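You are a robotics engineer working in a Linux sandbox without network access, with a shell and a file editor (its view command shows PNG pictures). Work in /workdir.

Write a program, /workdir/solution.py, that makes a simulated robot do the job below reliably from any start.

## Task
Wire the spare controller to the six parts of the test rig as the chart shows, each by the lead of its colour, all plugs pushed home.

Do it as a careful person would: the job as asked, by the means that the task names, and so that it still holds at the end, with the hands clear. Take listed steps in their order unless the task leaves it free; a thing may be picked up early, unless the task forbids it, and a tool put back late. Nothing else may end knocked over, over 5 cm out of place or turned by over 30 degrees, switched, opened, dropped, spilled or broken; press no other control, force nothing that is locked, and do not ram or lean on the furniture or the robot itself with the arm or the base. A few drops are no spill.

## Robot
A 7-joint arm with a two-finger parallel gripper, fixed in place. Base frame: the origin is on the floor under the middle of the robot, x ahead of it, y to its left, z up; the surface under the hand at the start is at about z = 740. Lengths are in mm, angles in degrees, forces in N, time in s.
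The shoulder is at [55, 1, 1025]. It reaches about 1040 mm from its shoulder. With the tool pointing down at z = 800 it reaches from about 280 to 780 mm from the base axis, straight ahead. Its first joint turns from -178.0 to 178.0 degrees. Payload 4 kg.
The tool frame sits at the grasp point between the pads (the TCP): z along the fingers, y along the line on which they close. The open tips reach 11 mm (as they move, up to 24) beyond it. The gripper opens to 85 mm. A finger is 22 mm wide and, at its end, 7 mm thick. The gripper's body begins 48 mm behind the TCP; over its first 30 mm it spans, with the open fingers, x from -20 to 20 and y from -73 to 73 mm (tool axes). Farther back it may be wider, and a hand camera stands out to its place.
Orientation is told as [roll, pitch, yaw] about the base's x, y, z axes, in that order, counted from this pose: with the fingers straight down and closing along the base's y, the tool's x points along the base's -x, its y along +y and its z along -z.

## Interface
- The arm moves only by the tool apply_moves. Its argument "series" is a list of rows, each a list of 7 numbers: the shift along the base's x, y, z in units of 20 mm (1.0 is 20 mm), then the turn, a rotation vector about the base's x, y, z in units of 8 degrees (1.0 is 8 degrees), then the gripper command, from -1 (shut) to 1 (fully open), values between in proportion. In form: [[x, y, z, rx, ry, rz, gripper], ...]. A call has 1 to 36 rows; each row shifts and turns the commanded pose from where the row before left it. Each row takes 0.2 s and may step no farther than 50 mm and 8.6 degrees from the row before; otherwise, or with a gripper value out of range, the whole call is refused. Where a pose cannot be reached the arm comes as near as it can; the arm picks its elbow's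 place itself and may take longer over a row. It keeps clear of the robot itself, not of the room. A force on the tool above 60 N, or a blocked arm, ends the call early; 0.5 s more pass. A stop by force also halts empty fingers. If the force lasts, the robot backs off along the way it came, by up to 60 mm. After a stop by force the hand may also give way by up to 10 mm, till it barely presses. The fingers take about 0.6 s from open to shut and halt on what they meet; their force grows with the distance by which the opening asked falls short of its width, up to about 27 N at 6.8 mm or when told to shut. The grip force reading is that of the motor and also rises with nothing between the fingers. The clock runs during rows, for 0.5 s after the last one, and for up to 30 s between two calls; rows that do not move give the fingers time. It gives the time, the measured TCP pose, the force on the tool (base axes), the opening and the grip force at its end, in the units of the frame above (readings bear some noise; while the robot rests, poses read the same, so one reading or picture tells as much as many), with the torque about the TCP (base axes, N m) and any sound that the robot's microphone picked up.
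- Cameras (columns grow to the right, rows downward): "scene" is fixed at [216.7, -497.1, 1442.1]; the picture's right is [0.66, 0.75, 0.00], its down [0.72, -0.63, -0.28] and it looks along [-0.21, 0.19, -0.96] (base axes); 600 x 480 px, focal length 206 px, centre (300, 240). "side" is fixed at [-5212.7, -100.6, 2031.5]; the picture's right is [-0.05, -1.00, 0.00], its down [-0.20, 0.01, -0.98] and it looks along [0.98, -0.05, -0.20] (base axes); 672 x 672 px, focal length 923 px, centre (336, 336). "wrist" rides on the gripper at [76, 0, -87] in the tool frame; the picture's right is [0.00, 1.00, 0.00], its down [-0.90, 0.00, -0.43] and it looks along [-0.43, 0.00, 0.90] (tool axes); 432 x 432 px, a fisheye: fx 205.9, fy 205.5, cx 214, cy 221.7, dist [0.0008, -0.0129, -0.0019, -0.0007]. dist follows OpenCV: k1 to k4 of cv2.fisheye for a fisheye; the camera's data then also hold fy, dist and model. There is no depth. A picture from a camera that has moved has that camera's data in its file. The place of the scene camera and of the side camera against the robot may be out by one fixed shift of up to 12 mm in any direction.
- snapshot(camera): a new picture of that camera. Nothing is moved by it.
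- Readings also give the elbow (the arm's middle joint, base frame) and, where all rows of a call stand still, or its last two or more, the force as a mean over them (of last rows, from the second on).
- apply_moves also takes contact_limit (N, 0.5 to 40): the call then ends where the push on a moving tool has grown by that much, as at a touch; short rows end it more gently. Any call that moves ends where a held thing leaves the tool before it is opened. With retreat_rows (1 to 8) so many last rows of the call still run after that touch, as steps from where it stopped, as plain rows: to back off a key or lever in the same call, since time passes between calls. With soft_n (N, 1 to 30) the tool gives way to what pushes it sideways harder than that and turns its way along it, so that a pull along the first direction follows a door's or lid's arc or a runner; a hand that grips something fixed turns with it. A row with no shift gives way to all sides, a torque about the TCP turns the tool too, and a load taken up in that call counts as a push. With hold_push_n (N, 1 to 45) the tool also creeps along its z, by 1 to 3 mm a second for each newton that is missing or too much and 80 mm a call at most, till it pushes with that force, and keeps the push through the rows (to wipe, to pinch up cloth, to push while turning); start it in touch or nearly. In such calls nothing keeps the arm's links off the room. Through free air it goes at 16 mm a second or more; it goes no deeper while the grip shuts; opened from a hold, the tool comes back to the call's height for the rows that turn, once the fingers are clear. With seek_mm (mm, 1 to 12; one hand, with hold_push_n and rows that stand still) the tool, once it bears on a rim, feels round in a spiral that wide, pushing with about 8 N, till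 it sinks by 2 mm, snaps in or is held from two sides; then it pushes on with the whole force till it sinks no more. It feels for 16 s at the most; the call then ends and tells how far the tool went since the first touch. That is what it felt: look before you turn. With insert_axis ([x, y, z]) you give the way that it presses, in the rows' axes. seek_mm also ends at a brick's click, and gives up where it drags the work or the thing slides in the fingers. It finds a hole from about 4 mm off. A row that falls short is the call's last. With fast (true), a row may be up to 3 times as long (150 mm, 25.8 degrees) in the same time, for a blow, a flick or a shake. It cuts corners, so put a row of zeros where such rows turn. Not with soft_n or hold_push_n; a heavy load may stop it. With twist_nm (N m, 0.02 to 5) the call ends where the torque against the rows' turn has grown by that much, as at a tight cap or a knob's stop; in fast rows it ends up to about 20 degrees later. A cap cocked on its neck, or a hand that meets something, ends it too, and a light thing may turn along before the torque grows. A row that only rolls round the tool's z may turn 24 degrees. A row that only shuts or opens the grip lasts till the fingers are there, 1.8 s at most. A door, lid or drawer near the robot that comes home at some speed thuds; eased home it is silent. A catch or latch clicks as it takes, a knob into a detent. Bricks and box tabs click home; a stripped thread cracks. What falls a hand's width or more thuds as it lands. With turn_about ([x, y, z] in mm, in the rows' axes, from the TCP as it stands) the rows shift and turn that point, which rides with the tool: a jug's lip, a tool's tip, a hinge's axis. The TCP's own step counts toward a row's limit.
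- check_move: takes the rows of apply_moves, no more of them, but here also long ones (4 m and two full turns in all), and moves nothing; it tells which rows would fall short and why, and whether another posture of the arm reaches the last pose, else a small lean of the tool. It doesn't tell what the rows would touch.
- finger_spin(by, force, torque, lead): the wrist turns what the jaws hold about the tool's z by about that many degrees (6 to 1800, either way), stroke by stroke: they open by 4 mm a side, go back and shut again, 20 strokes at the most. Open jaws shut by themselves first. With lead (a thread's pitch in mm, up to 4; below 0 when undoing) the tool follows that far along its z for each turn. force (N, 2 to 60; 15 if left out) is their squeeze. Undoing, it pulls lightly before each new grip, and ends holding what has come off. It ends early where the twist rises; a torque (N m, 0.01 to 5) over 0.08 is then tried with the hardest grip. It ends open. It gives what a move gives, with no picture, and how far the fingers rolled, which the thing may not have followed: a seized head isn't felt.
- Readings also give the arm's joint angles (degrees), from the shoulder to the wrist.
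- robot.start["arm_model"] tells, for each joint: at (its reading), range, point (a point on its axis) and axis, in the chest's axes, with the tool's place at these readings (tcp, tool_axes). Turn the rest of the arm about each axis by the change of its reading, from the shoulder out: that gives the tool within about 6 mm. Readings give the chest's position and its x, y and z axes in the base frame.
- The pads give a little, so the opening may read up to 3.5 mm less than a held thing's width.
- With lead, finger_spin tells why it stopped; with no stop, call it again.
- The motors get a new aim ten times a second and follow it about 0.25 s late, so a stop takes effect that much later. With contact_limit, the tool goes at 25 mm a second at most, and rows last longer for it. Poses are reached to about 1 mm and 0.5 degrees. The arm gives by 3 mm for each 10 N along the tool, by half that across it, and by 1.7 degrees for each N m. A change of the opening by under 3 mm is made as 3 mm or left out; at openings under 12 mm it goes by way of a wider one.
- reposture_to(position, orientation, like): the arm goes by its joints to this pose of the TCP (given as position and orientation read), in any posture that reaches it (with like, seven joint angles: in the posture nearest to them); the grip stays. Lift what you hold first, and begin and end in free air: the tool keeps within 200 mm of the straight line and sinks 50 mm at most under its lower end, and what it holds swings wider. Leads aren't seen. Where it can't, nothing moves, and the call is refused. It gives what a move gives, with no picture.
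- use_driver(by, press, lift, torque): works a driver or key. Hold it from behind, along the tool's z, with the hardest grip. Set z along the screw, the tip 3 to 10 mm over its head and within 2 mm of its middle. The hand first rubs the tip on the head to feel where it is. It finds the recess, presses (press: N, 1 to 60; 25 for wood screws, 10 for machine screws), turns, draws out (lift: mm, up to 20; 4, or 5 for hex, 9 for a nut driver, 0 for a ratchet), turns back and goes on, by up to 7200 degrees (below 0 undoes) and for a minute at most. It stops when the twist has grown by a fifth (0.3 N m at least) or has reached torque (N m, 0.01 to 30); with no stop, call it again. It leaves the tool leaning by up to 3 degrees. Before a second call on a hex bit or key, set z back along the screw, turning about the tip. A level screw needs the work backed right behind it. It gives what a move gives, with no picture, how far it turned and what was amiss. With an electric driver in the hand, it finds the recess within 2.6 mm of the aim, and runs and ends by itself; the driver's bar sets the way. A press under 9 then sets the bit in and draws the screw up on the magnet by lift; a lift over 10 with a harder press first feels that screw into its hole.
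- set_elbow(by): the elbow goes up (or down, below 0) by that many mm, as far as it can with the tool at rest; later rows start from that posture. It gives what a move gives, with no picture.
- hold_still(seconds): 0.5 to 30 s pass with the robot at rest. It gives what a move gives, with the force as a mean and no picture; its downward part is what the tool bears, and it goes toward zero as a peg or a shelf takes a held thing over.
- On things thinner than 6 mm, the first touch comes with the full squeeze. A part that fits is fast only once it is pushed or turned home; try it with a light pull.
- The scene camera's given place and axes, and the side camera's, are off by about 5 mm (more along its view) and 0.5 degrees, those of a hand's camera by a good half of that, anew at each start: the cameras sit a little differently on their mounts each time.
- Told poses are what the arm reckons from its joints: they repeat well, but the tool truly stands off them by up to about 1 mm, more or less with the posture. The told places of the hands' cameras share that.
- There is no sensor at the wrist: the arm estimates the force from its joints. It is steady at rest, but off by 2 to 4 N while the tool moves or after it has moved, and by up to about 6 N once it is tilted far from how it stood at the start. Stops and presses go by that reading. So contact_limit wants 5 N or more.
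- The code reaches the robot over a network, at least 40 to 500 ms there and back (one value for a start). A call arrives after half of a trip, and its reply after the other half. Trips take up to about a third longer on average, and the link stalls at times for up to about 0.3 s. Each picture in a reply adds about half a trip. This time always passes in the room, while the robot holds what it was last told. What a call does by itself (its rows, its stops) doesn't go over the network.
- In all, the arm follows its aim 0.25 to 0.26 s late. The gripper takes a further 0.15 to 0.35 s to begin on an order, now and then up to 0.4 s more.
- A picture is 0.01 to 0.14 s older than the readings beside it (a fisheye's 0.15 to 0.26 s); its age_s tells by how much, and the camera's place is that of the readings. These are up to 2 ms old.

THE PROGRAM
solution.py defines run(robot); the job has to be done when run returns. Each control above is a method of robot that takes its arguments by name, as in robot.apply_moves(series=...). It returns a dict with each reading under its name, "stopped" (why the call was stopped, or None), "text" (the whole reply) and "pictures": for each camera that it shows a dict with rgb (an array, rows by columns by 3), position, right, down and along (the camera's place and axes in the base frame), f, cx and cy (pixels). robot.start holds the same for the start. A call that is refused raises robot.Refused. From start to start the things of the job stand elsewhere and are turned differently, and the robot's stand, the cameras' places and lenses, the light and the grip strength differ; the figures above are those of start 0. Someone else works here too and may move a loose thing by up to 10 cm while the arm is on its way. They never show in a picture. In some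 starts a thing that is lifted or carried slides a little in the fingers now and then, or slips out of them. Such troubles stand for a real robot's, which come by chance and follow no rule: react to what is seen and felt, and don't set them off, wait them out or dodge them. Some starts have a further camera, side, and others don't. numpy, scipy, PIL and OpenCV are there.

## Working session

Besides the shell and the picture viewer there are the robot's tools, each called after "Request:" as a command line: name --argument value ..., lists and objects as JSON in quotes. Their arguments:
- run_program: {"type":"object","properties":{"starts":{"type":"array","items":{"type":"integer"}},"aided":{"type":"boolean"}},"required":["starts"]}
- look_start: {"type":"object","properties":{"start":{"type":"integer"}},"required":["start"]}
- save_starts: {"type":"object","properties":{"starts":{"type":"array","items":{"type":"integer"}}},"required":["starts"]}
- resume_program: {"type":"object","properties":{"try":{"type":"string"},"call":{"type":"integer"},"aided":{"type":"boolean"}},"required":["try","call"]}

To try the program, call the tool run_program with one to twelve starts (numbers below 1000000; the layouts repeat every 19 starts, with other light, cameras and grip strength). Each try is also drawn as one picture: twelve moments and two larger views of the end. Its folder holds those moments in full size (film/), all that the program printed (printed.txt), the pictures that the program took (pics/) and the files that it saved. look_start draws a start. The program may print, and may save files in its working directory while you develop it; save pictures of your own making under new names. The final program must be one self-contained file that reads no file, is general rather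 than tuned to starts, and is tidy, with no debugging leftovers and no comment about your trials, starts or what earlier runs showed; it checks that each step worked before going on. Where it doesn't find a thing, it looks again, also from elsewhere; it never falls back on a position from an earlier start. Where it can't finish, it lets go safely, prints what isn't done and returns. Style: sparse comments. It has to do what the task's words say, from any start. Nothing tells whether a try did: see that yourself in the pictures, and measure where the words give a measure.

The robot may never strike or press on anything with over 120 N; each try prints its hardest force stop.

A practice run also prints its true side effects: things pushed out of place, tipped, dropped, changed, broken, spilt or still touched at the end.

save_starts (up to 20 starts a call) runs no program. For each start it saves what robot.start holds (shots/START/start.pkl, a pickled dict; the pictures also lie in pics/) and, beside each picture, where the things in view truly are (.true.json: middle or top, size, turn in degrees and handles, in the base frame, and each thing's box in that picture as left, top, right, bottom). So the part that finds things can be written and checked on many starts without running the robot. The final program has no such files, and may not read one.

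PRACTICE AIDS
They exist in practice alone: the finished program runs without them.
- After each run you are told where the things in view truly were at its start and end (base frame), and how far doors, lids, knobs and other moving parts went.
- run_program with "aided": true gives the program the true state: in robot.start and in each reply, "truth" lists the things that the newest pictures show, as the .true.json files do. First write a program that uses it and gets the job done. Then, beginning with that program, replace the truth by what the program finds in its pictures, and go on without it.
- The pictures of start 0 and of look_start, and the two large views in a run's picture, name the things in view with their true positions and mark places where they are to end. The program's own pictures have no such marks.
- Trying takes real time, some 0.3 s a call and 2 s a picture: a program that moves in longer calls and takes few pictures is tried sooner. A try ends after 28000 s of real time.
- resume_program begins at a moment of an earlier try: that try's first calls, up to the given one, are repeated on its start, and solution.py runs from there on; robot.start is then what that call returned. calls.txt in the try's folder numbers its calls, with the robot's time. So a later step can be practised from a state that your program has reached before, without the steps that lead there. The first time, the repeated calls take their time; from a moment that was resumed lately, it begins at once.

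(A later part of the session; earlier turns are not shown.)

Request:
run_program --starts '[19,20,21,22,23,24,25,26]'

```text
start 19: the program ran to its end; ended at 885 s after 586 calls; force stops 0; side effects: none; picture: runs/015_start19/film.png
truly, at the start (base frame, mm): blue lead middle [406.0, -422.0, 743.0]; blue plug middle [681.0, -420.0, 746.0], turned 101.0 degrees; blue plug middle [130.0, -425.0, 746.0], turned 88.0 degrees; red lead middle [443.0, -225.0, 743.0]; red plug middle [717.0, -257.0, 746.0], turned 10.0 degrees; red plug middle [168.0, -197.0, 746.0], turned 25.0 degrees; orange lead middle [325.0, -368.0, 743.0]; orange plug middle [601.0, -361.0, 746.0], turned 26.0 degrees; orange plug middle [49.0, -375.0, 746.0], turned -4.0 degrees; yellow lead middle [137.0, -306.0, 743.0]; yellow plug middle [400.0, -251.0, 746.0], turned -85.0 degrees; yellow plug middle [-134.0, -317.0, 746.0], turned 100.0 degrees; green lead middle [215.0, -430.0, 743.0]; green plug middle [489.0, -472.0, 746.0], turned 63.0 degrees; green plug middle [-62.0, -416.0, 746.0], turned 47.0 degrees; white lead middle [176.0, -266.0, 743.0]
truly, at the end (base frame, mm): blue lead middle [414.0, -362.0, 763.0]; blue plug middle [567.0, -466.0, 785.0], turned 180.0 degrees; blue plug middle [400.0, -466.0, 785.0], turned 10.0 degrees; red lead middle [507.0, -342.0, 761.0]; red plug middle [657.0, -466.0, 785.0], turned 163.0 degrees; red plug middle [356.0, -466.0, 785.0], turned 29.0 degrees; orange lead middle [361.0, -357.0, 764.0]; orange plug middle [477.0, -466.0, 785.0], turned -180.0 degrees; orange plug middle [312.0, -466.0, 785.0], turned 74.0 degrees; yellow lead middle [138.0, -334.0, 759.0]; yellow plug middle [268.0, -466.0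, 785.0], turned -125.0 degrees; yellow plug middle [13.0, -466.0, 785.0], turned 89.0 degrees; green lead middle [210.0, -341.0, 760.0]; green plug middle [224.0, -468.0, 785.0], turned -92.0 degrees; green plug middle [103.0, -468.0, 784.0], turned 28.0 degrees; white lead middle [57.0, -334.0, 760.0]
, -90.9, 0.0, -0.0] ['[-181.9 -258.2   29.3]', -117.6, 0.0, 0.0] [-219.4 -330.     2. ]
   drag at [0. 0. 0.] -5.0
   pinch 3.1 39.2 [ 0.7 -0.4  0.1] [ 0.5 -1.9  0.2]
   
T 635.3 white meat probe ['white', '[-220.2 -359.7    6. ]', -66.0, 0.0] True hidden []
   close ['white', '[-219.9 -359.     7.6]', -64.5, 3.6] 0.03
   way False 0
   pinch 12.2 39.8 [ 0.4 -0.2 -0.3] [ 1.1 -0.3 -1.5]
   nose [-14.2   1.3  28.6] ['[-220.8 -351.6   29.9]', -65.9, 15.0, -9.1]
   hole meat probe 0.0 [-0.   0.4  0.2]
   push 0 0 0.94 [-0.6 -0.3 -0.6] ['snap']
   
T 678.4 red port 2 ['red', '[-282.5 -121.2    6. ]', -95.7, 0.0] True hidden []
   close ['red', '[-281.8 -121.     7.6]', -95.2, 0.8] 0.01
   way False 0
   pinch 11.9 39.9 [ 0.   0.6 -0.1] [-0.6 -1.1 -1.4]
   nose [-15.3   1.3  26.4] ['[-282.5 -113.3   27.5]', -95.4, 15.2, 0.3]
   hole port 2 0.0 [-0.   0.3 -0.2]
   push 0 0 -0.55 [-2.   0.1 -2.8] ['snap']
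   
T 726.5 red battery ['red', '[-216.3  474.5    6. ]', 76.9, 0.0] True hidden []
   close ['red', '[-216.5  474.4    6. ]', 76.3, 1.0] 0.0
   way False 0
   pinch 11.9 40.2 [-0.  -0.4 -0. ] [-0.1  0.5 -0.2]
   nose [-15.1  -1.   27. ] ['[-219.5  466.3   28.1]', 76.3, 15.2, 0.0]
   hole battery 0.0 [-0.   0.5 -0.8]
   push 0 0 -0.3 [-4.  -2.4  1.3] ['snap']
   
T 758.6 check fan
   pinch 11.9 39.7 [-0.3  0.3  0.3] [ 0.4 -0.7 -1.3]
   press 0.3 [-0.2  0.5 -1. ] []
   
T 769.9 check igniter
   pinch 12.9 40.0 [0.4 0.1 0.2] [-2.   0.1 -0.4]
   press 0.5 [-3.3 -0.9 -1. ] []
   
T 781.2 check port 1
   pinch 11.9 40.1 [0.3 0.5 0.1] [ 0.5 -0.2 -0.7]
   press 0.4 [-2.2 -2.5 -3.5] []
   
T 792.4 check port 2
   pinch 11.9 40.0 [0.1 0.4 0.1] [ 0.9 -0.3 -2.7]
   press 0.4 [ 0.4  1.2 -1.9] []
   
T 802.7 check port 3
   pinch 11.9 39.9 [-0.5  0.4  0. ] [-0.1 -0.5  0.1]
   press 0.5 [-1.5  1.9 -2.1] []
   
T 812.9 check port 4
   pinch 11.9 39.8 [ 0.3 -0.1  0. ] [-1.6  0.3  0.8]
   press 0.4 [-0.7  0.9 -0.8] []
   
T 823.6 check port 5
   pinch 11.9 40.3 [ 0.3 -0.   0.1] [-0.8 -1.  -0.5]
   press 0.6 [-0.6  1.9 -1.8] []
   
T 833.6 check port 6
   pinch 11.9 39.8 [-0.3 -0.4  0.1] [-0.6 -0.1  0.3]
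   press 0.3 [-1.1  1.8 -2.2] []
   
T 843.9 check pit sensor
   pinch 11.9 40.2 [0.1 0.2 0.2] [-1.1 -0.8  0. ]
   press 0.4 [-1.4  0.9 -1. ] []
   
T 854.6 check auger
   pinch 11.9 39.6 [ 0.9 -0.3  0.1] [ 0.9 -1.5 -2.1]
   press 0.4 [-1.3 -0.6  0.7] []
   
T 865.2 check meat probe
   pinch 11.9 39.7 [-0.2  0.3 -0.4] [-0.5 -0.  -0.3]
   press 0.4 [ 0.5 -2.5 -0.7] []
not done: []

start 20: the program ran to its end; ended at 7000 s after 3853 calls; force stops 0; side effects: none; picture: runs/015_start20/film.png
truly, at the start (base frame, mm): blue lead middle [547.0, 391.0, 743.0]; blue plug middle [513.0, 664.0, 746.0], turned -171.0 degrees; red lead middle [342.0, 180.0, 743.0]; red plug middle [336.0, 456.0, 746.0], turned 145.0 degrees; red plug middle [348.0, -95.0, 746.0], turned 151.0 degrees; orange lead middle [512.0, 260.0, 743.0]; orange plug middle [477.0, -13.0, 746.0], turned 151.0 degrees; yellow lead middle [380.0, 255.0, 743.0]; yellow plug middle [386.0, 531.0, 746.0], turned 21.0 degrees; yellow plug middle [374.0, -21.0, 746.0], turned 147.0 degrees; green lead middle [555.0, 186.0, 744.0]; green plug middle [549.0, 461.0, 750.0], turned 150.0 degrees; green plug middle [544.0, -91.0, 746.0], turned 16.0 degrees; white lead middle [455.0, 109.0, 743.0]; white plug middle [445.0, 386.0, 746.0], turned 7.0 degrees; white plug middle [466.0, -169.0, 746.0], turned 179.0 degrees
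truly, at the end (base frame, mm): blue lead middle [455.0, 403.0, 754.0]; blue plug middle [615.0, 350.0, 785.0], turned -16.0 degrees; blue plug middle [449.0, 298.0, 747.0], turned -149.0 degrees; red lead middle [509.0, 464.0, 763.0]; red plug middle [613.0, 607.0, 784.0], turned 86.0 degrees; red plug middle [448.0, 400.0, 746.0], turned 165.0 degrees; orange lead middle [440.0, 325.0, 750.0]; orange plug middle [505.0, 497.0, 746.0], turned 33.0 degrees; orange plug middle [613.0, 262.0, 784.0], turned 116.0 degrees; yellow lead middle [484.0, 87.0, 760.0]; yellow plug middle [614.0, 218.0, 785.0], turned -8.0 degrees; yellow plug middle [614.0, -37.0, 784.0], turned 166.0 degrees; green lead middle [482.0, 153.0, 758.0]; green plug middle [616.0, 174.0, 785.0], turned 89.0 degrees; green plug middle [617.0, 53.0, 785.0], turned 159.0 degrees; white lead middle [483.0, 5.0, 761.0]
  29.3]', 122.2, 0.0, 0.0] [-178.   151.1    2. ]
   drag at [ -5.1 -10.8   0. ] 0.0
   pinch 2.4 40.6 [-0.1 -0.3 -0.8] [-4.  -1.2  3.5]
   
T 6756.5 red port 2 ['red', '[-174.5  158.4    6. ]', 121.4, 0.0] True hidden []
   close ['red', '[-189.9  158.2    4.8]', 120.4, 0.6] 0.0
   way False 0
   pinch 12.0 40.7 [-0.4  0.2 -0.7] [-2.4 -1.3  3.2]
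   nose [-13.3  -0.4  24.7] ['[-186.7  152.    26.4]', 120.5, 14.9, -0.2]
   hole port 2 0.0 None
   push 0 0 -11.22 [-6.2 -1.3 -0.2] []
   no -11.22 [-6.2 -1.3 -0.2] []
   push 0 3 -11.26 [-3.2 -1.1  3.2] []
   no -11.26 [-3.2 -1.1  3.2] []
   push 0 -3 -11.17 [-5.4 -1.1  0.8] []
   no -11.17 [-5.4 -1.1  0.8] []
   push 2.7 1.5 -10.96 [-7.7 -0.1  2.4] []
   no -10.96 [-7.7 -0.1  2.4] []
   push -2.7 1.5 -4.18 [-6.6 -2.3  2.3] []
   no -4.36 [-7.4 -1.   3.7] []
   push 2.7 -1.5 -11.22 [-5.5 -0.3  1.6] []
   no -11.22 [-5.5 -0.3  1.6] []
   push -2.7 -1.5 -10.97 [-9.1 -3.1  4.4] []
   no -10.97 [-9.1 -3.1  4.4] []
   push 0 6 -11.06 [-5.8 -0.6  2.7] []
   no -11.06 [-5.8 -0.6  2.7] []
   push 0 -6 -11.37 [-3.  -0.6  2. ] []
   no -11.37 [-3.  -0.6  2. ] []
   carry failed the plug would not go in None 12.0 ['[-36.2  65.5  60. ]', -0.1, 15.0, 0.1]
TROUBLE the plug would not go in None []
   
T 6871.9 red port 2 ['red', '[-176.5  157.3    6. ]', 78.4, 0.0] True hidden []
   close ['red', '[-186.7  162.7    4.8]', 78.9, 0.9] 0.0
   way False 0
   pinch 12.0 40.2 [-0.3  0.5  0.5] [-3.  -0.6  1.5]
   nose [-13.5  -1.5  25.7] ['[-189.5  155.7   27.3]', 78.9, 15.1, 0.0]
   hole port 2 0.0 None
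   push 0 0 -10.56 [-6.3 -2.4  3. ] []
   no -10.56 [-6.3 -2.4  3. ] []
   push 0 3 -10.15 [-5.4  1.2  2.3] []
   no -10.15 [-5.4  1.2  2.3] []
   push 0 -3 -10.19 [-3.9  0.   4.1] []
   no -10.19 [-3.9  0.   4.1] []
   push 2.7 1.5 -10.11 [-5.4 -2.3  2.2] []
   no -10.11 [-5.4 -2.3  2.2] []
   push -2.7 1.5 -3.69 [-7.6 -1.1  2.6] []
   no -3.96 [-34.3 -11.5  12.6] []
   push 2.7 -1.5 -3.93 [-7.5 -3.   4. ] []
   no -3.74 [-34.1 -11.1  17.7] []
   push -2.7 -1.5 -4.09 [-8.1 -1.8  4. ] []
   no -3.83 [-33.7  -7.9  19.6] []
   push 0 6 -3.95 [-7.5 -2.5  6.1] []
   no -3.96 [-34.9 -10.   18.5] []
   push 0 -6 -3.95 [-5.6 -2.3  5.4] []
   no -3.81 [-33.8  -8.7  17.9] []
   carry failed the plug would not go in None 12.0 ['[-22.4  61.8  66.6]', -0.3, 11.9, -0.3]
TROUBLE the plug would not go in None []
not done: ['auger', 'battery', 'fan', 'igniter', 'meat probe', 'pit sensor', 'port 1', 'port 2', 'port 3', 'port 4', 'port 5', 'port 6']

start 21: the program ran to its end; ended at 1594 s after 962 calls; force stops 0; side effects: none; picture: runs/015_start21/film.png
truly, at the start (base frame, mm): blue lead middle [456.0, 332.0, 743.0]; blue plug middle [413.0, 603.0, 746.0], turned -166.0 degrees; blue plug middle [466.0, 58.0, 749.0], turned 8.0 degrees; red lead middle [406.0, 277.0, 743.0]; red plug middle [455.0, 548.0, 746.0], turned -101.0 degrees; red plug middle [361.0, 5.0, 746.0], turned 172.0 degrees; orange lead middle [521.0, 204.0, 743.0]; orange plug middle [536.0, 480.0, 746.0], turned 93.0 degrees; orange plug middle [504.0, -71.0, 746.0], turned 24.0 degrees; yellow lead middle [327.0, 46.0, 743.0]; yellow plug middle [342.0, 321.0, 746.0], turned 19.0 degrees; yellow plug middle [311.0, -229.0, 746.0], turned 145.0 degrees; green lead middle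 [468.0, 96.0, 743.0]; green plug middle [441.0, 371.0, 746.0], turned 13.0 degrees; green plug middle [499.0, -179.0, 746.0], turned -164.0 degrees; white lead middle [496.0, 20.0, 744.0]
truly, at the end (base frame, mm): blue lead middle [444.0, 341.0, 759.0]; blue plug middle [565.0, 467.0, 785.0], turned -74.0 degrees; blue plug middle [565.0, 300.0, 784.0], turned 137.0 degrees; red lead middle [445.0, 392.0, 757.0]; red plug middle [565.0, 256.0, 784.0], turned 126.0 degrees; orange lead middle [459.0, 243.0, 759.0]; orange plug middle [566.0, 377.0, 785.0], turned 90.0 degrees; orange plug middle [565.0, 212.0, 784.0], turned 146.0 degrees; yellow lead middle [451.0, 58.0, 763.0]; yellow plug middle [566.0, 168.0, 784.0], turned 45.0 degrees; yellow plug middle [566.0, -87.0, 785.0], turned -157.0 degrees; green lead middle [473.0, 132.0, 757.0]; green plug middle [568.0, 124.0, 785.0], turned -3.0 degrees; green plug middle [568.0, 3.0, 785.0], turned -3.0 degrees; white lead middle [443.0, -51.0, 768.0]; white plug middle [568.0, -177.0, 785.0], turned 91.0 degrees
ress 0.1 [ 0.2 -0.6 -0.5] []
   
T 1303.7 check pit sensor
   pinch 12.1 28.9 [0.1 0.6 0.2] [-0.5 -0.3 -0.1]
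   press 1.2 [ 0.5 -0.3  0.2] []
   
T 1317.8 check auger
   pinch 12.1 28.5 [-0.7 -0.5  0.8] [ 1.  1. -1.]
   press 0.7 [ 0.3 -0.7 -1.6] []
   
T 1329.2 check meat probe
   pinch 0.0 22.7 [-0.8 -0.2  0.1] [0.4 0.5 1.7]
TROUBLE the fingers shut to 0.0 mm None []
   
T 1351.5 white meat probe None False hidden ['white']
   drag plan 51 [-285.4 -175.     2.  -151.5    4. ] ['[-283.7 -178.    26.5]', -151.5, 0.0, -8.0] ['[-188.9 -276.4   29.3]', -214.6, 0.0, 0.0] [-222.7 -253.2    2. ]
   drag at [ 2.9 -5.3  0. ] -5.0
   pinch 2.5 29.0 [0.4 0.  0. ] [ 2.4  1.3 -0.1]
   
T 1389.5 white meat probe ['white', '[-181.6 -306.7    6. ]', 177.4, 0.0] True hidden []
   close ['white', '[-183.7 -306.4   -0.4]', 177.2, -51.7] 1.0
TROUBLE the plug is not to be seen there None []
   
T 1427.0 white meat probe ['white', '[-152.2 -264.4    6. ]', -33.6, 0.0] True hidden []
   close ['white', '[-151.9 -263.3    7.9]', -35.1, 3.0] 0.09
   way False 0
   pinch 13.3 28.5 [-0.1  0.8 -0. ] [ 1.   1.  -1.6]
   nose [-15.2  -1.7  26.7] ['[-156.8 -257.5   27.8]', -35.0, 15.0, -0.1]
   hole meat probe 0.0 [-0.   0.  -0.6]
   push 0 0 -3.08 [-0.8 -0.2 -1.2] ['snap']
   
T 1459.2 check auger
   pinch 12.1 28.7 [ 0.5 -0.1  0.4] [-1.9  1.9  0.9]
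   press 0.5 [-0.1  0.4 -0.7] []
   
T 1470.5 check pit sensor
   pinch 12.1 29.0 [ 0.3  0.1 -0.1] [ 0.1 -0.6  0.6]
   press 1.0 [ 1.3  1.4 -1.3] []
   
T 1481.9 check port 6
   pinch 12.1 28.7 [0.5 0.4 0.3] [ 0.2  1.8 -1.2]
   press 0.4 [0.9 1.8 1. ] []
   
T 1493.4 check port 5
   pinch 12.1 29.1 [0.2 0.2 0.6] [-0.8 -1.7 -0.7]
   press 0.7 [-1.9  0.3 -0.8] []
   
T 1504.5 check port 4
   pinch 12.1 29.2 [-0.2  0.1  0.2] [-0.  -1.6  1.9]
   press 0.5 [ 1.7 -0.  -0.4] []
   
T 1515.5 check port 3
   pinch 12.1 28.6 [-0.7  0.  -0.2] [-0.9  1.3 -0.7]
   press 0.9 [-1.   1.  -1.2] []
   
T 1526.8 check port 2
   pinch 12.1 28.4 [0.4 0.6 0.9] [ 1.6 -0.2 -2.1]
   press 0.6 [-0.2  0.8 -0.7] []
   
T 1537.7 check port 1
   pinch 12.1 28.7 [ 0.2  0.2 -0.1] [ 0.3  1.1 -1.7]
   press 1.3 [-1.4 -2.1 -0.7] []
   
T 1549.4 check igniter
   pinch 12.1 28.6 [-0.3 -0.1  0. ] [ 1.4 -0.  -1. ]
   press 0.4 [-0.4  1.2 -0.1] []
   
T 1560.4 check fan
   pinch 12.4 29.1 [-0.1  0.  -0.6] [ 1.7 -1.6  0. ]
   press 0.6 [-2.1 -0.1  0. ] []
   
T 1572.0 check battery
   pinch 12.1 29.0 [ 0.7 -0.6 -0.1] [ 0.2  1.4 -1.4]
   press 0.4 [-1.1 -1.  -0.9] []
not done: []

start 22: the program ran to its end; ended at 1248 s after 753 calls; force stops 0; side effects: none; picture: runs/015_start22/film.png
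truly, at the start (base frame, mm): blue lead middle [468.0, -303.0, 743.0]; blue plug middle [744.0, -308.0, 746.0], turned -7.0 degrees; blue plug middle [194.0, -282.0, 746.0], turned -16.0 degrees; red lead middle [314.0, -212.0, 743.0]; red plug middle [583.0, -211.0, 746.0], turned -102.0 degrees; red plug middle [41.0, -215.0, 746.0], turned -90.0 degrees; orange lead middle [416.0, -421.0, 743.0]; orange plug middle [691.0, -424.0, 746.0], turned -96.0 degrees; orange plug middle [141.0, -421.0, 746.0], turned 15.0 degrees; yellow lead middle [430.0, -216.0, 743.0]; yellow plug middle [703.0, -224.0, 746.0], turned -67.0 degrees; yellow plug middle [158.0, -202.0, 746.0], turned 101.0 degrees; green lead middle [323.0, -387.0, 743.0]; green plug middle [596.0, -441.0, 746.0], turned 161.0 degrees; green plug middle [48.0, -345.0, 746.0], turned 46.0 degrees; white lead middle [357.0, -324.0, 743.0]
truly, at the end (base frame, mm): blue lead middle [596.0, -329.0, 757.0]; blue plug middle [667.0, -466.0, 785.0], turned -9.0 degrees; blue plug middle [500.0, -466.0, 785.0], turned 102.0 degrees; red lead middle [607.0, -341.0, 760.0]; red plug middle [757.0, -466.0, 785.0], turned -4.0 degrees; red plug middle [456.0, -466.0, 784.0], turned 81.0 degrees; orange lead middle [429.0, -409.0, 762.0]; orange plug middle [577.0, -466.0, 785.0], turned 180.0 degrees; orange plug middle [412.0, -466.0, 785.0], turned 11.0 degrees; yellow lead middle [241.0, -334.0, 759.0]; yellow plug middle [368.0, -466.0, 785.0], turned -84.0 degrees; yellow plug middle [113.0, -466.0, 784.0], turned 134.0 degrees; green lead middle [264.0, -378.0, 759.0]; green plug middle [324.0, -468.0, 785.0], turned -168.0 degrees; green plug middle [203.0, -468.0, 784.0], turned 78.0 degrees;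 white lead middle [162.0, -336.0, 759.0]
1]
   press 1.3 [-3.2  0.1  1. ] []
   
T 962.9 check port 2
   pinch 12.1 29.3 [-0.2  0.2  0. ] [-2.7 -1.2  2. ]
   press 2.5 [-4.  -1.6  2.2] []
   
T 975.5 check port 1
   pinch 12.1 29.7 [-0.   0.1 -0.1] [-2.4 -1.2  0.8]
   press 0.5 [-5.2 -2.6  1.4] []
   
T 987.5 check igniter
   pinch 12.1 29.5 [-0.1 -0.   0.7] [-0.6  0.5  2.3]
   press 3.8 [-5.7 -0.3 -0.7] []
   
T 999.9 check port 1
   pinch 12.1 29.9 [-0.2 -0.  -0.3] [-2.1 -2.1  1.7]
   press 0.3 [-1.3 -1.   3.2] []
   
T 1011.6 check port 2
   pinch 12.1 29.7 [0.4 0.4 0.6] [-1.7 -0.7  1.9]
   press 3.7 [-4.7 -1.1  0.3] []
   
T 1024.6 check port 1
   pinch 12.1 30.0 [-0.5 -0.5  0.5] [-2.5  0.6  2. ]
   press 0.7 [-4.9 -1.   2.1] []
   
T 1036.3 check igniter
   pinch 12.1 30.0 [-0.8  0.3  0.2] [-2.5 -0.   2.5]
   press 1.0 [-3.  -2.2  0.5] []
   
T 1048.8 check fan
   pinch 12.1 29.8 [ 0.3 -0.5  0.5] [-2.  -0.8  1. ]
   press 0.4 [-2.8 -2.5  2.2] []
   
T 1061.1 check battery
   pinch 12.1 30.5 [ 0.4 -0.7  0. ] [-0.6  1.1  1.5]
   press 0.6 [-4.2 -1.6  1.7] []
   
T 1073.2 check port 3
   pinch 12.1 30.6 [0.2 0.1 0.1] [-2.  -1.4  1.8]
   press 3.6 [-3.8 -1.8 -0.1] []
   
T 1086.9 check port 2
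   pinch 12.1 29.6 [0.1 0.6 0.4] [-3.  -0.7  2.1]
   press 4.6 [-2.8 -1.1  1.3] []
   
T 1099.6 check port 1
   pinch 12.1 30.3 [-0.4 -0.1 -0.2] [-2.6 -2.3  0.6]
   press 0.6 [-4.3 -3.3  1. ] []
   
T 1111.5 check igniter
   pinch 12.1 29.9 [ 0.3 -0.2 -0.7] [-1.8  2.5  1.4]
   press 0.6 [-4.   0.9  0.2] []
   
T 1125.7 check fan
   pinch 12.1 29.2 [ 0.4 -0.6 -0.5] [-1.3 -1.3  2.5]
   press 0.8 [-3.2 -1.  -0.3] []
   
T 1139.0 check battery
   pinch 12.1 29.6 [ 0.5 -0.  -0.5] [-1.6  0.3  1.5]
   press 0.4 [-4.4 -1.6  1.5] []
   
T 1151.3 check port 3
   pinch 12.1 29.3 [-0.5  0.3 -0.3] [-1.2 -2.2  0.6]
   press 1.4 [-0.8  0.2  0.9] []
   
T 1165.2 check port 4
   pinch 12.1 30.8 [-0.2 -0.1  0.7] [-1.8  0.4 -0.1]
   press 1.6 [ 0.1 -0.2 -0.9] []
   
T 1176.9 check port 5
   pinch 12.1 29.8 [-0.8  0.2 -0.5] [-0.8 -0.2  1.9]
   press 1.0 [-0.3  1.4  0.5] []
   
T 1188.9 check port 6
   pinch 12.1 29.1 [0.3 0.2 0.5] [-2.3 -1.1  3.1]
   press 1.4 [-3.  -0.1  0.1] []
   
T 1200.7 check pit sensor
   pinch 12.1 29.8 [-0.1 -0.3  0.3] [-2.  -0.7  2.1]
   press 1.0 [-3.  -0.  -0.9] []
   
T 1213.9 check auger
   pinch 12.1 29.6 [0.5 0.4 0. ] [-1.4 -2.1  1.3]
   press 1.6 [-1.7 -1.3  2.3] []
   
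T 1225.9 check meat probe
   pinch 12.1 29.7 [-0.3 -0.1 -0.2] [-1.6 -2.  -0.2]
   press 0.7 [-2.4 -0.6  0.4] []
not done: []

start 23: the program ran to its end; ended at 1078 s after 682 calls; force stops 0; side effects: none; picture: runs/015_start23/film.png
truly, at the start (base frame, mm): blue lead middle [452.0, 369.0, 743.0]; blue plug middle [383.0, 635.0, 746.0], turned 147.0 degrees; blue plug middle [562.0, 121.0, 746.0], turned -50.0 degrees; red lead middle [379.0, 280.0, 743.0]; red plug middle [348.0, 547.0, 746.0], turned -163.0 degrees; red plug middle [361.0, 5.0, 746.0], turned 134.0 degrees; orange lead middle [494.0, 155.0, 743.0]; orange plug middle [486.0, 430.0, 746.0], turned -173.0 degrees; orange plug middle [511.0, -120.0, 746.0], turned -38.0 degrees; yellow lead middle [341.0, 216.0, 743.0]; yellow plug middle [340.0, 492.0, 746.0], turned 9.0 degrees; yellow plug middle [347.0, -60.0, 746.0], turned 147.0 degrees; green lead middle [502.0, 45.0, 743.0]; green plug middle [531.0, 321.0, 746.0], turned -4.0 degrees; green plug middle [474.0, -231.0, 746.0], turned 179.0 degrees; white lead middle [340.0, 185.0, 743.0]
truly, at the end (base frame, mm): blue lead middle [448.0, 356.0, 760.0]; blue plug middle [565.0, 468.0, 784.0], turned -82.0 degrees; blue plug middle [565.0, 300.0, 785.0], turned -41.0 degrees; red lead middle [443.0, 404.0, 761.0]; red plug middle [565.0, 557.0, 785.0], turned -12.0 degrees; red plug middle [566.0, 256.0, 785.0], turned -147.0 degrees; orange lead middle [456.0, 245.0, 757.0]; orange plug middle [566.0, 377.0, 785.0], turned -91.0 degrees; orange plug middle [565.0, 212.0, 784.0], turned -167.0 degrees; yellow lead middle [434.0, 42.0, 761.0]; yellow plug middle [566.0, 168.0, 785.0], turned 3.0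 degrees; yellow plug middle [566.0, -87.0, 785.0], turned -104.0 degrees; green lead middle [440.0, 80.0, 756.0]; green plug middle [568.0, 124.0, 785.0], turned -47.0 degrees; green plug middle [568.0, 3.0, 785.0], turned 180.0 degrees; white lead middle [434.0, -43.0, 759.0]
9.3]', -112.2, 0.0, 0.0] [-219.4 -322.3    6. ]
   drag at [-0.8  1.2  0. ] 2.73
   pinch 12.0 27.8 [0.2 0.3 0.1] [ 0.7  0.2 -0.7]
   
T 816.9 white meat probe ['white', '[-219.4 -329.3    6. ]', -84.2, 0.0] True hidden []
   close ['white', '[-219.7 -329.4    6. ]', -84.5, 2.8] 0.07
   way False 0
   pinch 12.0 27.7 [ 0.2  0.3 -0. ] [ 2.3 -2.3 -1.8]
   nose [-13.9  -0.1  26.2] ['[-220.3 -322.3   27.8]', -84.4, 14.9, -0.0]
   hole meat probe 0.0 [-0.  -0.3 -0.1]
   push 0 0 -0.81 [-0.2  0.6 -1.8] ['snap']
   
T 861.6 yellow port 4 ['yellow', '[-239.7  302.5    6. ]', 88.7, 0.0] True hidden []
   close ['yellow', '[-240.9  302.2    6. ]', 88.6, 0.8] 0.0
   way False 0
   pinch 12.0 27.5 [-0.3  0.7 -0.7] [ 0.6  0.5 -2.7]
   nose [-15.7  -0.7  26.5] ['[-241.8  293.3   27.6]', 88.7, 14.9, 0.1]
   hole port 4 0.0 [-0.   0.3 -0.3]
   push 0 0 -1.23 [-1.7  0.2 -0.5] ['snap']
   
T 904.3 yellow auger ['yellow', '[-223.9 -340.9    6. ]', -53.5, 0.0] True hidden []
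   close ['yellow', '[-224.2 -340.7    5.8]', -53.4, 1.1] 0.01
   way False 0
   pinch 12.4 28.3 [-0.  -0.1 -0.4] [ 1.1 -2.9 -4.1]
   nose [-13.6   1.2  27.7] ['[-227.7 -334.4   29.4]', -53.5, 14.5, -5.1]
   hole auger 0.0 [-0.  -0.3 -0.3]
   push 0 0 -1.36 [-0.6 -1.5 -2.5] ['snap']
   
T 938.7 check pit sensor
   pinch 12.0 28.0 [-0.   0.1 -0.7] [ 1.1 -0.1 -0.8]
   press 0.4 [ 0.3 -0.4 -2. ] []
   
T 949.6 check port 6
   pinch 12.0 28.0 [ 0.2 -0.3  0.3] [ 2.2 -0.8 -0.7]
   press 0.6 [ 0.4 -0.5 -0.3] []
   
T 960.0 check port 5
   pinch 12.0 28.0 [ 0.2 -0.1 -0.6] [ 0.7 -2.4 -1. ]
   press 0.6 [ 1.2 -2.4 -1. ] []
   
T 970.8 check port 4
   pinch 12.0 28.1 [-0.6  0.1  0.7] [ 0.3 -0.6 -3.3]
   press 0.6 [-2.1 -0.7 -3.1] []
   
T 982.1 check port 3
   pinch 12.0 27.8 [-0.4  0.4  0.3] [-1.6 -1.9 -2.2]
   press 0.7 [-0.6 -1.5 -2.8] []
   
T 993.0 check port 2
   pinch 12.0 27.4 [-0.2  0.4  0.9] [-1.1  0.3 -0.9]
   press 0.8 [-0.8 -0.5 -2.6] []
   
T 1003.9 check port 1
   pinch 12.0 28.2 [-0.6 -0.2  0. ] [-0.1  0.2 -0.4]
   press 0.6 [-1.  -0.5 -0.7] []
   
T 1014.7 check igniter
   pinch 12.0 28.3 [ 0.8 -0.2  0. ] [-0.9 -1.1 -1.7]
   press 0.2 [-2.3 -1.5 -2. ] []
   
T 1025.5 check fan
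   pinch 12.8 27.1 [-0.2  0.6 -0.1] [-0.2 -2.9 -0.8]
   press 0.4 [-0.4 -2.5 -1.7] []
   
T 1038.0 check battery
   pinch 12.0 28.1 [-0.1 -0.1  0.5] [-1.  -0.9 -2.3]
   press 0.3 [-1.8 -1.8 -2. ] []
   
T 1050.2 check meat probe
   pinch 12.0 28.3 [ 0.8 -0.1  0. ] [ 3.2  1.  -2.3]
   press 0.3 [ 0.6  0.6 -2. ] []
not done: []

start 24: the program ran to its end; ended at 2144 s after 1244 calls; force stops 0; side effects: none; picture: runs/015_start24/film.png
truly, at the start (base frame, mm): blue lead middle [440.0, 406.0, 743.0]; blue plug middle [385.0, 676.0, 746.0], turned 96.0 degrees; blue plug middle [495.0, 136.0, 746.0], turned -175.0 degrees; red lead middle [255.0, 236.0, 743.0]; red plug middle [252.0, 512.0, 746.0], turned 144.0 degrees; red plug middle [258.0, -40.0, 746.0], turned 151.0 degrees; orange lead middle [408.0, 316.0, 743.0]; orange plug middle [371.0, 590.0, 746.0], turned 110.0 degrees; orange plug middle [445.0, 43.0, 746.0], turned 93.0 degrees; yellow lead middle [332.0, 157.0, 743.0]; yellow plug middle [295.0, 430.0, 746.0], turned 25.0 degrees; yellow plug middle [383.0, -113.0, 746.0], turned -140.0 degrees; green lead middle [499.0, 289.0, 743.0]; green plug middle [495.0, 567.0, 746.0], turned 8.0 degrees; green plug middle [503.0, 11.0, 746.0], turned 171.0 degrees; white lead middle [364.0, 84.0, 743.0]
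truly, at the end (base frame, mm): blue lead middle [377.0, 448.0, 758.0]; blue plug middle [515.0, 518.0, 784.0], turned -33.0 degrees; blue plug middle [516.0, 350.0, 785.0], turned -124.0 degrees; red lead middle [391.0, 461.0, 762.0]; red plug middle [516.0, 306.0, 784.0], turned 171.0 degrees; orange lead middle [405.0, 401.0, 761.0]; orange plug middle [516.0, 427.0, 785.0], turned -48.0 degrees; orange plug middle [515.0, 262.0, 784.0], turned 176.0 degrees; yellow lead middle [385.0, 96.0, 759.0]; yellow plug middle [516.0, 218.0, 785.0], turned -49.0 degrees; yellow plug middle [516.0, -37.0, 785.0], turned 142.0 degrees; green lead middle [501.0, 289.0, 743.0]; green plug middle [507.0, 567.0, 746.0], turned 6.0 degrees; green plug middle [503.0, 11.0, 746.0], turned 156.0 degrees; white lead middle [393.0, 24.0, 757.0]; white plug middle [518.0, 130.0, 785.0], turned 6.0 degrees
] False hidden []
TROUBLE the lead can't be pinched anywhere None ['snap']
   
T 1891.5 green port 5 ['green', '[-23.8 324.8   6. ]', 84.0, 0.0] False hidden []
TROUBLE the lead can't be pinched anywhere None ['snap']
   
T 1906.5 green port 5 ['green', '[-23.2 325.    6. ]', 84.2, 0.0] False hidden []
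TROUBLE the lead can't be pinched anywhere None ['snap']
   
T 1919.5 green port 5 ['green', '[-23.5 324.9   6. ]', 83.4, 0.0] False hidden []
TROUBLE the lead can't be pinched anywhere None ['snap']
   
T 1937.4 green port 5 ['green', '[-23.5 324.8   6. ]', 83.8, 0.0] False hidden []
TROUBLE the lead can't be pinched anywhere None ['snap']
   
T 1953.2 green port 5 ['green', '[-23.7 324.9   6. ]', 84.3, 0.0] False hidden []
TROUBLE the lead can't be pinched anywhere None ['snap']
   
T 1968.4 green port 5 ['green', '[-23.9 324.2   6. ]', 84.7, 0.0] False hidden []
TROUBLE the lead can't be pinched anywhere None ['snap']
   
T 1984.2 green port 5 ['green', '[-23.8 325.    6. ]', 84.0, 0.0] False hidden []
TROUBLE the lead can't be pinched anywhere None ['snap']
   
T 1999.0 green port 5 ['green', '[-23.2 324.9   6. ]', 83.9, 0.0] False hidden []
TROUBLE the lead can't be pinched anywhere None ['snap']
   
T 2012.6 green port 5 ['green', '[-23.4 324.9   6. ]', 82.9, 0.0] False hidden []
TROUBLE the lead can't be pinched anywhere None ['snap']
   
T 2030.3 green port 5 ['green', '[-23.6 325.1   6. ]', 84.3, 0.0] False hidden []
TROUBLE the lead can't be pinched anywhere None ['snap']
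   
T 2046.1 green port 5 ['green', '[-23.6 324.5   6. ]', 84.7, 0.0] False hidden []
TROUBLE the lead can't be pinched anywhere None ['snap']
   
T 2062.0 green port 5 ['green', '[-23.5 324.4   6. ]', 82.8, 0.0] False hidden []
TROUBLE the lead can't be pinched anywhere None ['snap']
   
T 2079.5 green port 5 ['green', '[-23.6 324.9   6. ]', 84.0, 0.0] False hidden []
TROUBLE the lead can't be pinched anywhere None ['snap']
   
T 2095.3 green port 5 ['green', '[-23.8 325.1   6. ]', 83.9, 0.0] False hidden []
TROUBLE the lead can't be pinched anywhere None ['snap']
   
T 2110.8 green port 5 ['green', '[-23.6 325.2   6. ]', 84.5, 0.0] False hidden []
TROUBLE the lead can't be pinched anywhere None ['snap']
   
T 2127.2 green port 5 ['green', '[-23.6 324.7   6. ]', 84.2, 0.0] False hidden []
TROUBLE the lead can't be pinched anywhere None ['snap']
not done: ['auger', 'battery', 'fan', 'igniter', 'meat probe', 'pit sensor', 'port 1', 'port 2', 'port 3', 'port 4', 'port 5', 'port 6']

start 25: the program ran to its end; ended at 953 s after 635 calls; force stops 0; side effects: none; picture: runs/015_start25/film.png
truly, at the start (base frame, mm): blue lead middle [376.0, 276.0, 743.0]; blue plug middle [387.0, 552.0, 746.0], turned 79.0 degrees; blue plug middle [365.0, 1.0, 746.0], turned 156.0 degrees; red lead middle [296.0, 273.0, 743.0]; red plug middle [325.0, 545.0, 746.0], turned 172.0 degrees; red plug middle [264.0, 2.0, 746.0], turned 18.0 degrees; orange lead middle [475.0, 356.0, 743.0]; orange plug middle [465.0, 631.0, 746.0], turned 53.0 degrees; orange plug middle [482.0, 81.0, 746.0], turned 103.0 degrees; yellow lead middle [326.0, 190.0, 743.0]; yellow plug middle [286.0, 457.0, 746.0], turned 28.0 degrees; yellow plug middle [295.0, -79.0, 746.0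], turned 162.0 degrees; green lead middle [385.0, 168.0, 743.0]; green plug middle [402.0, 445.0, 746.0], turned 2.0 degrees; green plug middle [369.0, -110.0, 746.0], turned 171.0 degrees; white lead middle [443.0, 123.0, 743.0]
truly, at the end (base frame, mm): blue lead middle [381.0, 443.0, 759.0]; blue plug middle [515.0, 518.0, 785.0], turned 24.0 degrees; blue plug middle [515.0, 350.0, 785.0], turned 166.0 degrees; red lead middle [390.0, 450.0, 760.0]; red plug middle [515.0, 608.0, 784.0], turned 71.0 degrees; red plug middle [515.0, 307.0, 784.0], turned -139.0 degrees; orange lead middle [421.0, 273.0, 759.0]; orange plug middle [516.0, 427.0, 785.0], turned -13.0 degrees; orange plug middle [516.0, 262.0, 785.0], turned 171.0 degrees; yellow lead middle [384.0, 93.0, 761.0]; yellow plug middle [516.0, 218.0, 785.0], turned 0.0 degrees; yellow plug middle [516.0, -37.0, 785.0], turned -90.0 degrees; green lead middle [387.0, 140.0, 761.0]; green plug middle [518.0, 174.0, 785.0], turned -43.0 degrees; green plug middle [518.0, 53.0, 785.0], turned -135.0 degrees; white lead middle [434.0, 48.0, 763.0]
1. ]', -91.8, 15.1, -9.1]
   hole port 2 0.0 [-0.   0.6 -0.2]
   push 0 0 -0.07 [-2.8 -1.   1.1] ['snap']
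   
T 709.6 red battery ['red', '[-190.6  364.2    6. ]', 76.8, 0.0] True hidden []
   close ['red', '[-191.5  362.4    7. ]', 76.4, 1.0] 0.0
   way False 0
   pinch 12.0 28.5 [-0.1  0.3  0.2] [-0.4 -0.   1. ]
   nose [-13.9  -1.3  26.3] ['[-194.3  356.5   27.9]', 76.4, 14.8, -0.2]
   detour [[-285.   109.6]
 [-285.   367. ]] 15.0
   hole battery 6.0 [-0.   0.8 -0.7]
   push 0 0 -2.04 [-5.7 -3.1  0.8] ['snap']
   
T 754.4 yellow port 4 ['yellow', '[-260.9  228.1    6. ]', 90.9, 0.0] True hidden []
   close ['yellow', '[-261.3  227.3    6.7]', 90.0, 0.7] 0.01
   way False 0
   pinch 12.0 28.5 [-0.5  0.5  0.3] [-0.8 -0.7  0.8]
   nose [-13.5  -1.2  26.4] ['[-262.4  220.9   28. ]', 89.9, 15.1, 0.2]
   hole port 4 0.0 [-0.   0.8  0.1]
   push 0 0 -0.02 [-4.6 -3.7  0.9] ['snap']
   
T 796.6 yellow auger ['yellow', '[-225.1 -408.8    6. ]', -73.9, 0.0] True hidden []
   close ['yellow', '[-223.6 -408.6    7.3]', -71.8, 3.3] 0.0
   way False 0
   pinch 12.3 27.9 [-0.1 -0.1 -0.1] [-1.5 -1.   2. ]
   nose [-15.2   0.6  29.2] ['[-223.4 -399.8   30. ]', -72.9, 15.2, -8.8]
   hole auger 0.0 [-0.   1.   0.9]
   push 0 0 1.0 [-4.7 -1.2 -2.4] ['snap']
   
T 826.6 check meat probe
   pinch 13.2 27.9 [ 0.4 -0.3 -0.1] [-1.7 -1.7  1.2]
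   press -0.1 [-3.1 -1.6  2.1] []
   
T 836.9 check pit sensor
   pinch 12.0 28.1 [ 0.1 -0.2  0.2] [-1.6 -1.   1.5]
   press 0.6 [-2.9 -1.3  0.6] []
   
T 847.9 check port 6
   pinch 12.0 27.8 [-0.5  0.4  0.4] [-2.5 -3.3  0.7]
   press 0.5 [-2.3 -4.   0.4] []
   
T 858.3 check port 5
   pinch 12.0 27.5 [-0.4  0.2  0.5] [-1.4 -1.   1.4]
   press 0.6 [-1.2 -1.1  1.2] []
   
T 868.6 check port 4
   pinch 12.0 27.6 [-0.1  0.1  0.5] [-2.4 -1.6  1.8]
   press 0.6 [-3.  -1.   1.1] []
   
T 878.7 check port 3
   pinch 12.0 27.9 [ 0.1 -0.3  0.1] [-2.  -2.2  1.7]
   press 0.5 [-2.6 -1.8  1.1] []
   
T 889.2 check port 2
   pinch 12.0 27.7 [0.4 0.3 0. ] [-2.3 -1.9  0.9]
   press 0.4 [-3.4 -2.6  0.7] []
   
T 899.7 check port 1
   pinch 12.0 27.7 [ 0.2 -0.   0. ] [-3.7 -4.1  2.6]
   press 0.4 [-3.  -3.5  0.7] []
   
T 910.3 check igniter
   pinch 12.0 27.5 [-0.3 -0.1 -0.1] [-2.5 -4.   1.9]
   press 0.4 [-3.1 -2.9  1.8] []
   
T 920.9 check fan
   pinch 12.0 27.3 [-0.3  0.2  0.1] [-2.4 -0.9  1.6]
   press 0.3 [-3.6 -0.9  1.9] []
   
T 931.6 check battery
   pinch 12.0 28.3 [ 0.4 -0.1  0.8] [-1.6 -2.6  2.5]
   press 0.5 [-2.6 -4.6  2.7] []
not done: []

start 26: the program ran to its end; ended at 1966 s after 1105 calls; force stops 0; side effects: none; picture: runs/015_start26/film.png
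truly, at the start (base frame, mm): blue lead middle [502.0, 292.0, 743.0]; blue plug middle [485.0, 567.0, 746.0], turned 97.0 degrees; blue plug middle [519.0, 17.0, 746.0], turned 157.0 degrees; red lead middle [400.0, 204.0, 743.0]; red plug middle [403.0, 479.0, 746.0], turned 143.0 degrees; red plug middle [397.0, -72.0, 746.0], turned 149.0 degrees; orange lead middle [643.0, 311.0, 743.0]; orange plug middle [654.0, 586.0, 746.0], turned 169.0 degrees; orange plug middle [628.0, 35.0, 746.0], turned 75.0 degrees; yellow lead middle [440.0, 160.0, 743.0]; yellow plug middle [437.0, 436.0, 746.0], turned 23.0 degrees; yellow plug middle [443.0, -116.0, 746.0], turned 149.0 degrees; green lead middle [622.0, 191.0, 743.0]; green plug middle [625.0, 468.0, 746.0], turned 23.0 degrees; green plug middle [605.0, -86.0, 746.0], turned 161.0 degrees; white lead middle [489.0, 106.0, 743.0]
truly, at the end (base frame, mm): blue lead middle [574.0, 306.0, 760.0]; blue plug middle [666.0, 467.0, 785.0], turned -13.0 degrees; blue plug middle [666.0, 300.0, 784.0], turned 133.0 degrees; red lead middle [543.0, 405.0, 757.0]; red plug middle [666.0, 557.0, 784.0], turned 85.0 degrees; red plug middle [665.0, 256.0, 784.0], turned -178.0 degrees; orange lead middle [580.0, 230.0, 759.0]; orange plug middle [666.0, 377.0, 784.0], turned -90.0 degrees; orange plug middle [665.0, 212.0, 784.0], turned 172.0 degrees; yellow lead middle [534.0, 35.0, 760.0]; yellow plug middle [666.0, 168.0, 785.0], turned 1.0 degrees; yellow plug middle [665.0, -87.0, 784.0], turned -157.0 degrees; green lead middle [539.0, 98.0, 757.0]; green plug middle [668.0, 124.0, 785.0], turned -27.0 degrees; green plug middle [668.0, 3.0, 785.0], turned -124.0 degrees; white lead middle [534.0, -47.0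, 758.0]
h 12.1 29.7 [-0.1 -0.2  0.3] [ 1.7  1.2 -0.8]
   press 1.7 [ 3.1  0.3 -0.1] []
   
T 1677.9 check port 6
   pinch 12.1 29.6 [0.  0.1 0.3] [-0.9  0.2  0.5]
   press 3.6 [ 2.  -0.  -1.4] []
   
T 1690.9 check port 5
   pinch 12.1 29.4 [ 0.7  0.2 -0.3] [ 1.3 -1.  -0.4]
   press 1.3 [ 0.6 -0.2 -0.5] []
   
T 1703.3 check port 4
   pinch 12.1 29.7 [ 0.5 -0.1 -0.3] [2.3 1.3 0.5]
   press 0.5 [ 0.6  1.3 -1. ] []
   
T 1715.9 check port 3
   pinch 12.1 29.9 [ 0.2 -0.1  0.1] [ 0.9 -1.6  0.4]
   press 2.5 [5.2 0.1 0. ] []
   
T 1728.8 check port 4
   pinch 12.1 29.4 [0.3 0.4 0.2] [ 0.3 -1.8 -0.1]
   press 1.4 [ 0.4  0.7 -0.1] []
   
T 1741.6 check port 5
   pinch 12.1 29.4 [-0.1  0.1  0.9] [ 1.3 -1.5 -0.4]
   press 2.2 [ 3.5 -1.5 -1.2] []
   
T 1754.8 check port 6
   pinch 12.1 29.8 [ 0.4 -0.2  0.8] [ 1.3 -0.6  0.9]
   press 3.0 [ 1.9 -0.  -0.2] []
   
T 1767.9 check port 5
   pinch 12.1 29.5 [ 0.3 -0.2  0.6] [ 1.3 -1.4  0. ]
   press 1.6 [2.1 0.1 0.6] []
   
T 1780.7 check port 4
   pinch 12.1 29.4 [-0.3  0.  -0.2] [0.5 1.4 0.2]
   press 1.5 [-0.3  1.  -1.1] []
   
T 1793.3 check port 3
   pinch 12.1 29.8 [ 0.2 -0.2 -0.4] [1.9 0.1 0.2]
   press 1.5 [2.1 0.5 0.3] []
   
T 1806.5 check port 2
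   pinch 12.1 29.5 [-0.5 -0.1  0.5] [1.1 0.6 0. ]
   press 3.6 [ 0.8  0.4 -0.7] []
   
T 1819.3 check port 3
   pinch 12.1 30.1 [ 0.2 -0.3  0.2] [2.4 1.  1. ]
   press 1.9 [ 1.8 -0.3  0.5] []
   
T 1832.0 check port 4
   pinch 12.1 29.9 [ 0.5  0.  -0.3] [ 0.7 -0.8 -0.6]
   press 0.4 [2.1 1.  0.1] []
   
T 1844.8 check port 5
   pinch 12.1 30.0 [-0.4 -0.1 -0.7] [1.4 0.2 0.3]
   press 1.3 [ 0.8  0.6 -1. ] []
   
T 1857.9 check port 6
   pinch 12.1 30.1 [-0.4  0.2  0.7] [ 1.3 -2.  -0.6]
   press 1.6 [ 0.7 -1.5 -0.4] []
   
T 1870.6 check pit sensor
   pinch 12.1 29.8 [-0.4 -0.4  0.5] [2.  0.1 0. ]
   press 0.3 [-0.6  1.5  0. ] []
   
T 1886.0 check auger
   pinch 12.1 29.5 [-0.8  0.1 -0.1] [ 2.7  0.5 -0.7]
   press 2.2 [ 2.1  1.  -1.5] []
   
T 1899.3 check meat probe
   pinch 12.1 29.6 [-0.9  0.3  0.1] [1.9 0.4 0. ]
   press 2.7 [ 2.7 -1.8 -1.5] []
   
T 1912.3 check auger
   pinch 12.1 29.9 [-0.6 -0.1  0.2] [1.3 1.3 0. ]
   press 3.9 [ 2.5  1.4 -1.3] []
   
T 1927.3 check meat probe
   pinch 12.1 29.5 [-0.1 -0.1  0.3] [ 1.7  0.2 -0.7]
   press 1.8 [ 2.3  0.2 -0.7] []
   
T 1940.3 check pit sensor
   pinch 12.1 30.0 [-1.  -0.2  0.2] [-0.4 -2.1  0.4]
   press 0.4 [-2.  -1.9 -0.2] []
not done: ['battery', 'fan', 'igniter', 'port 1', 'port 2', 'port 3', 'port 4', 'port 5', 'port 6']
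```

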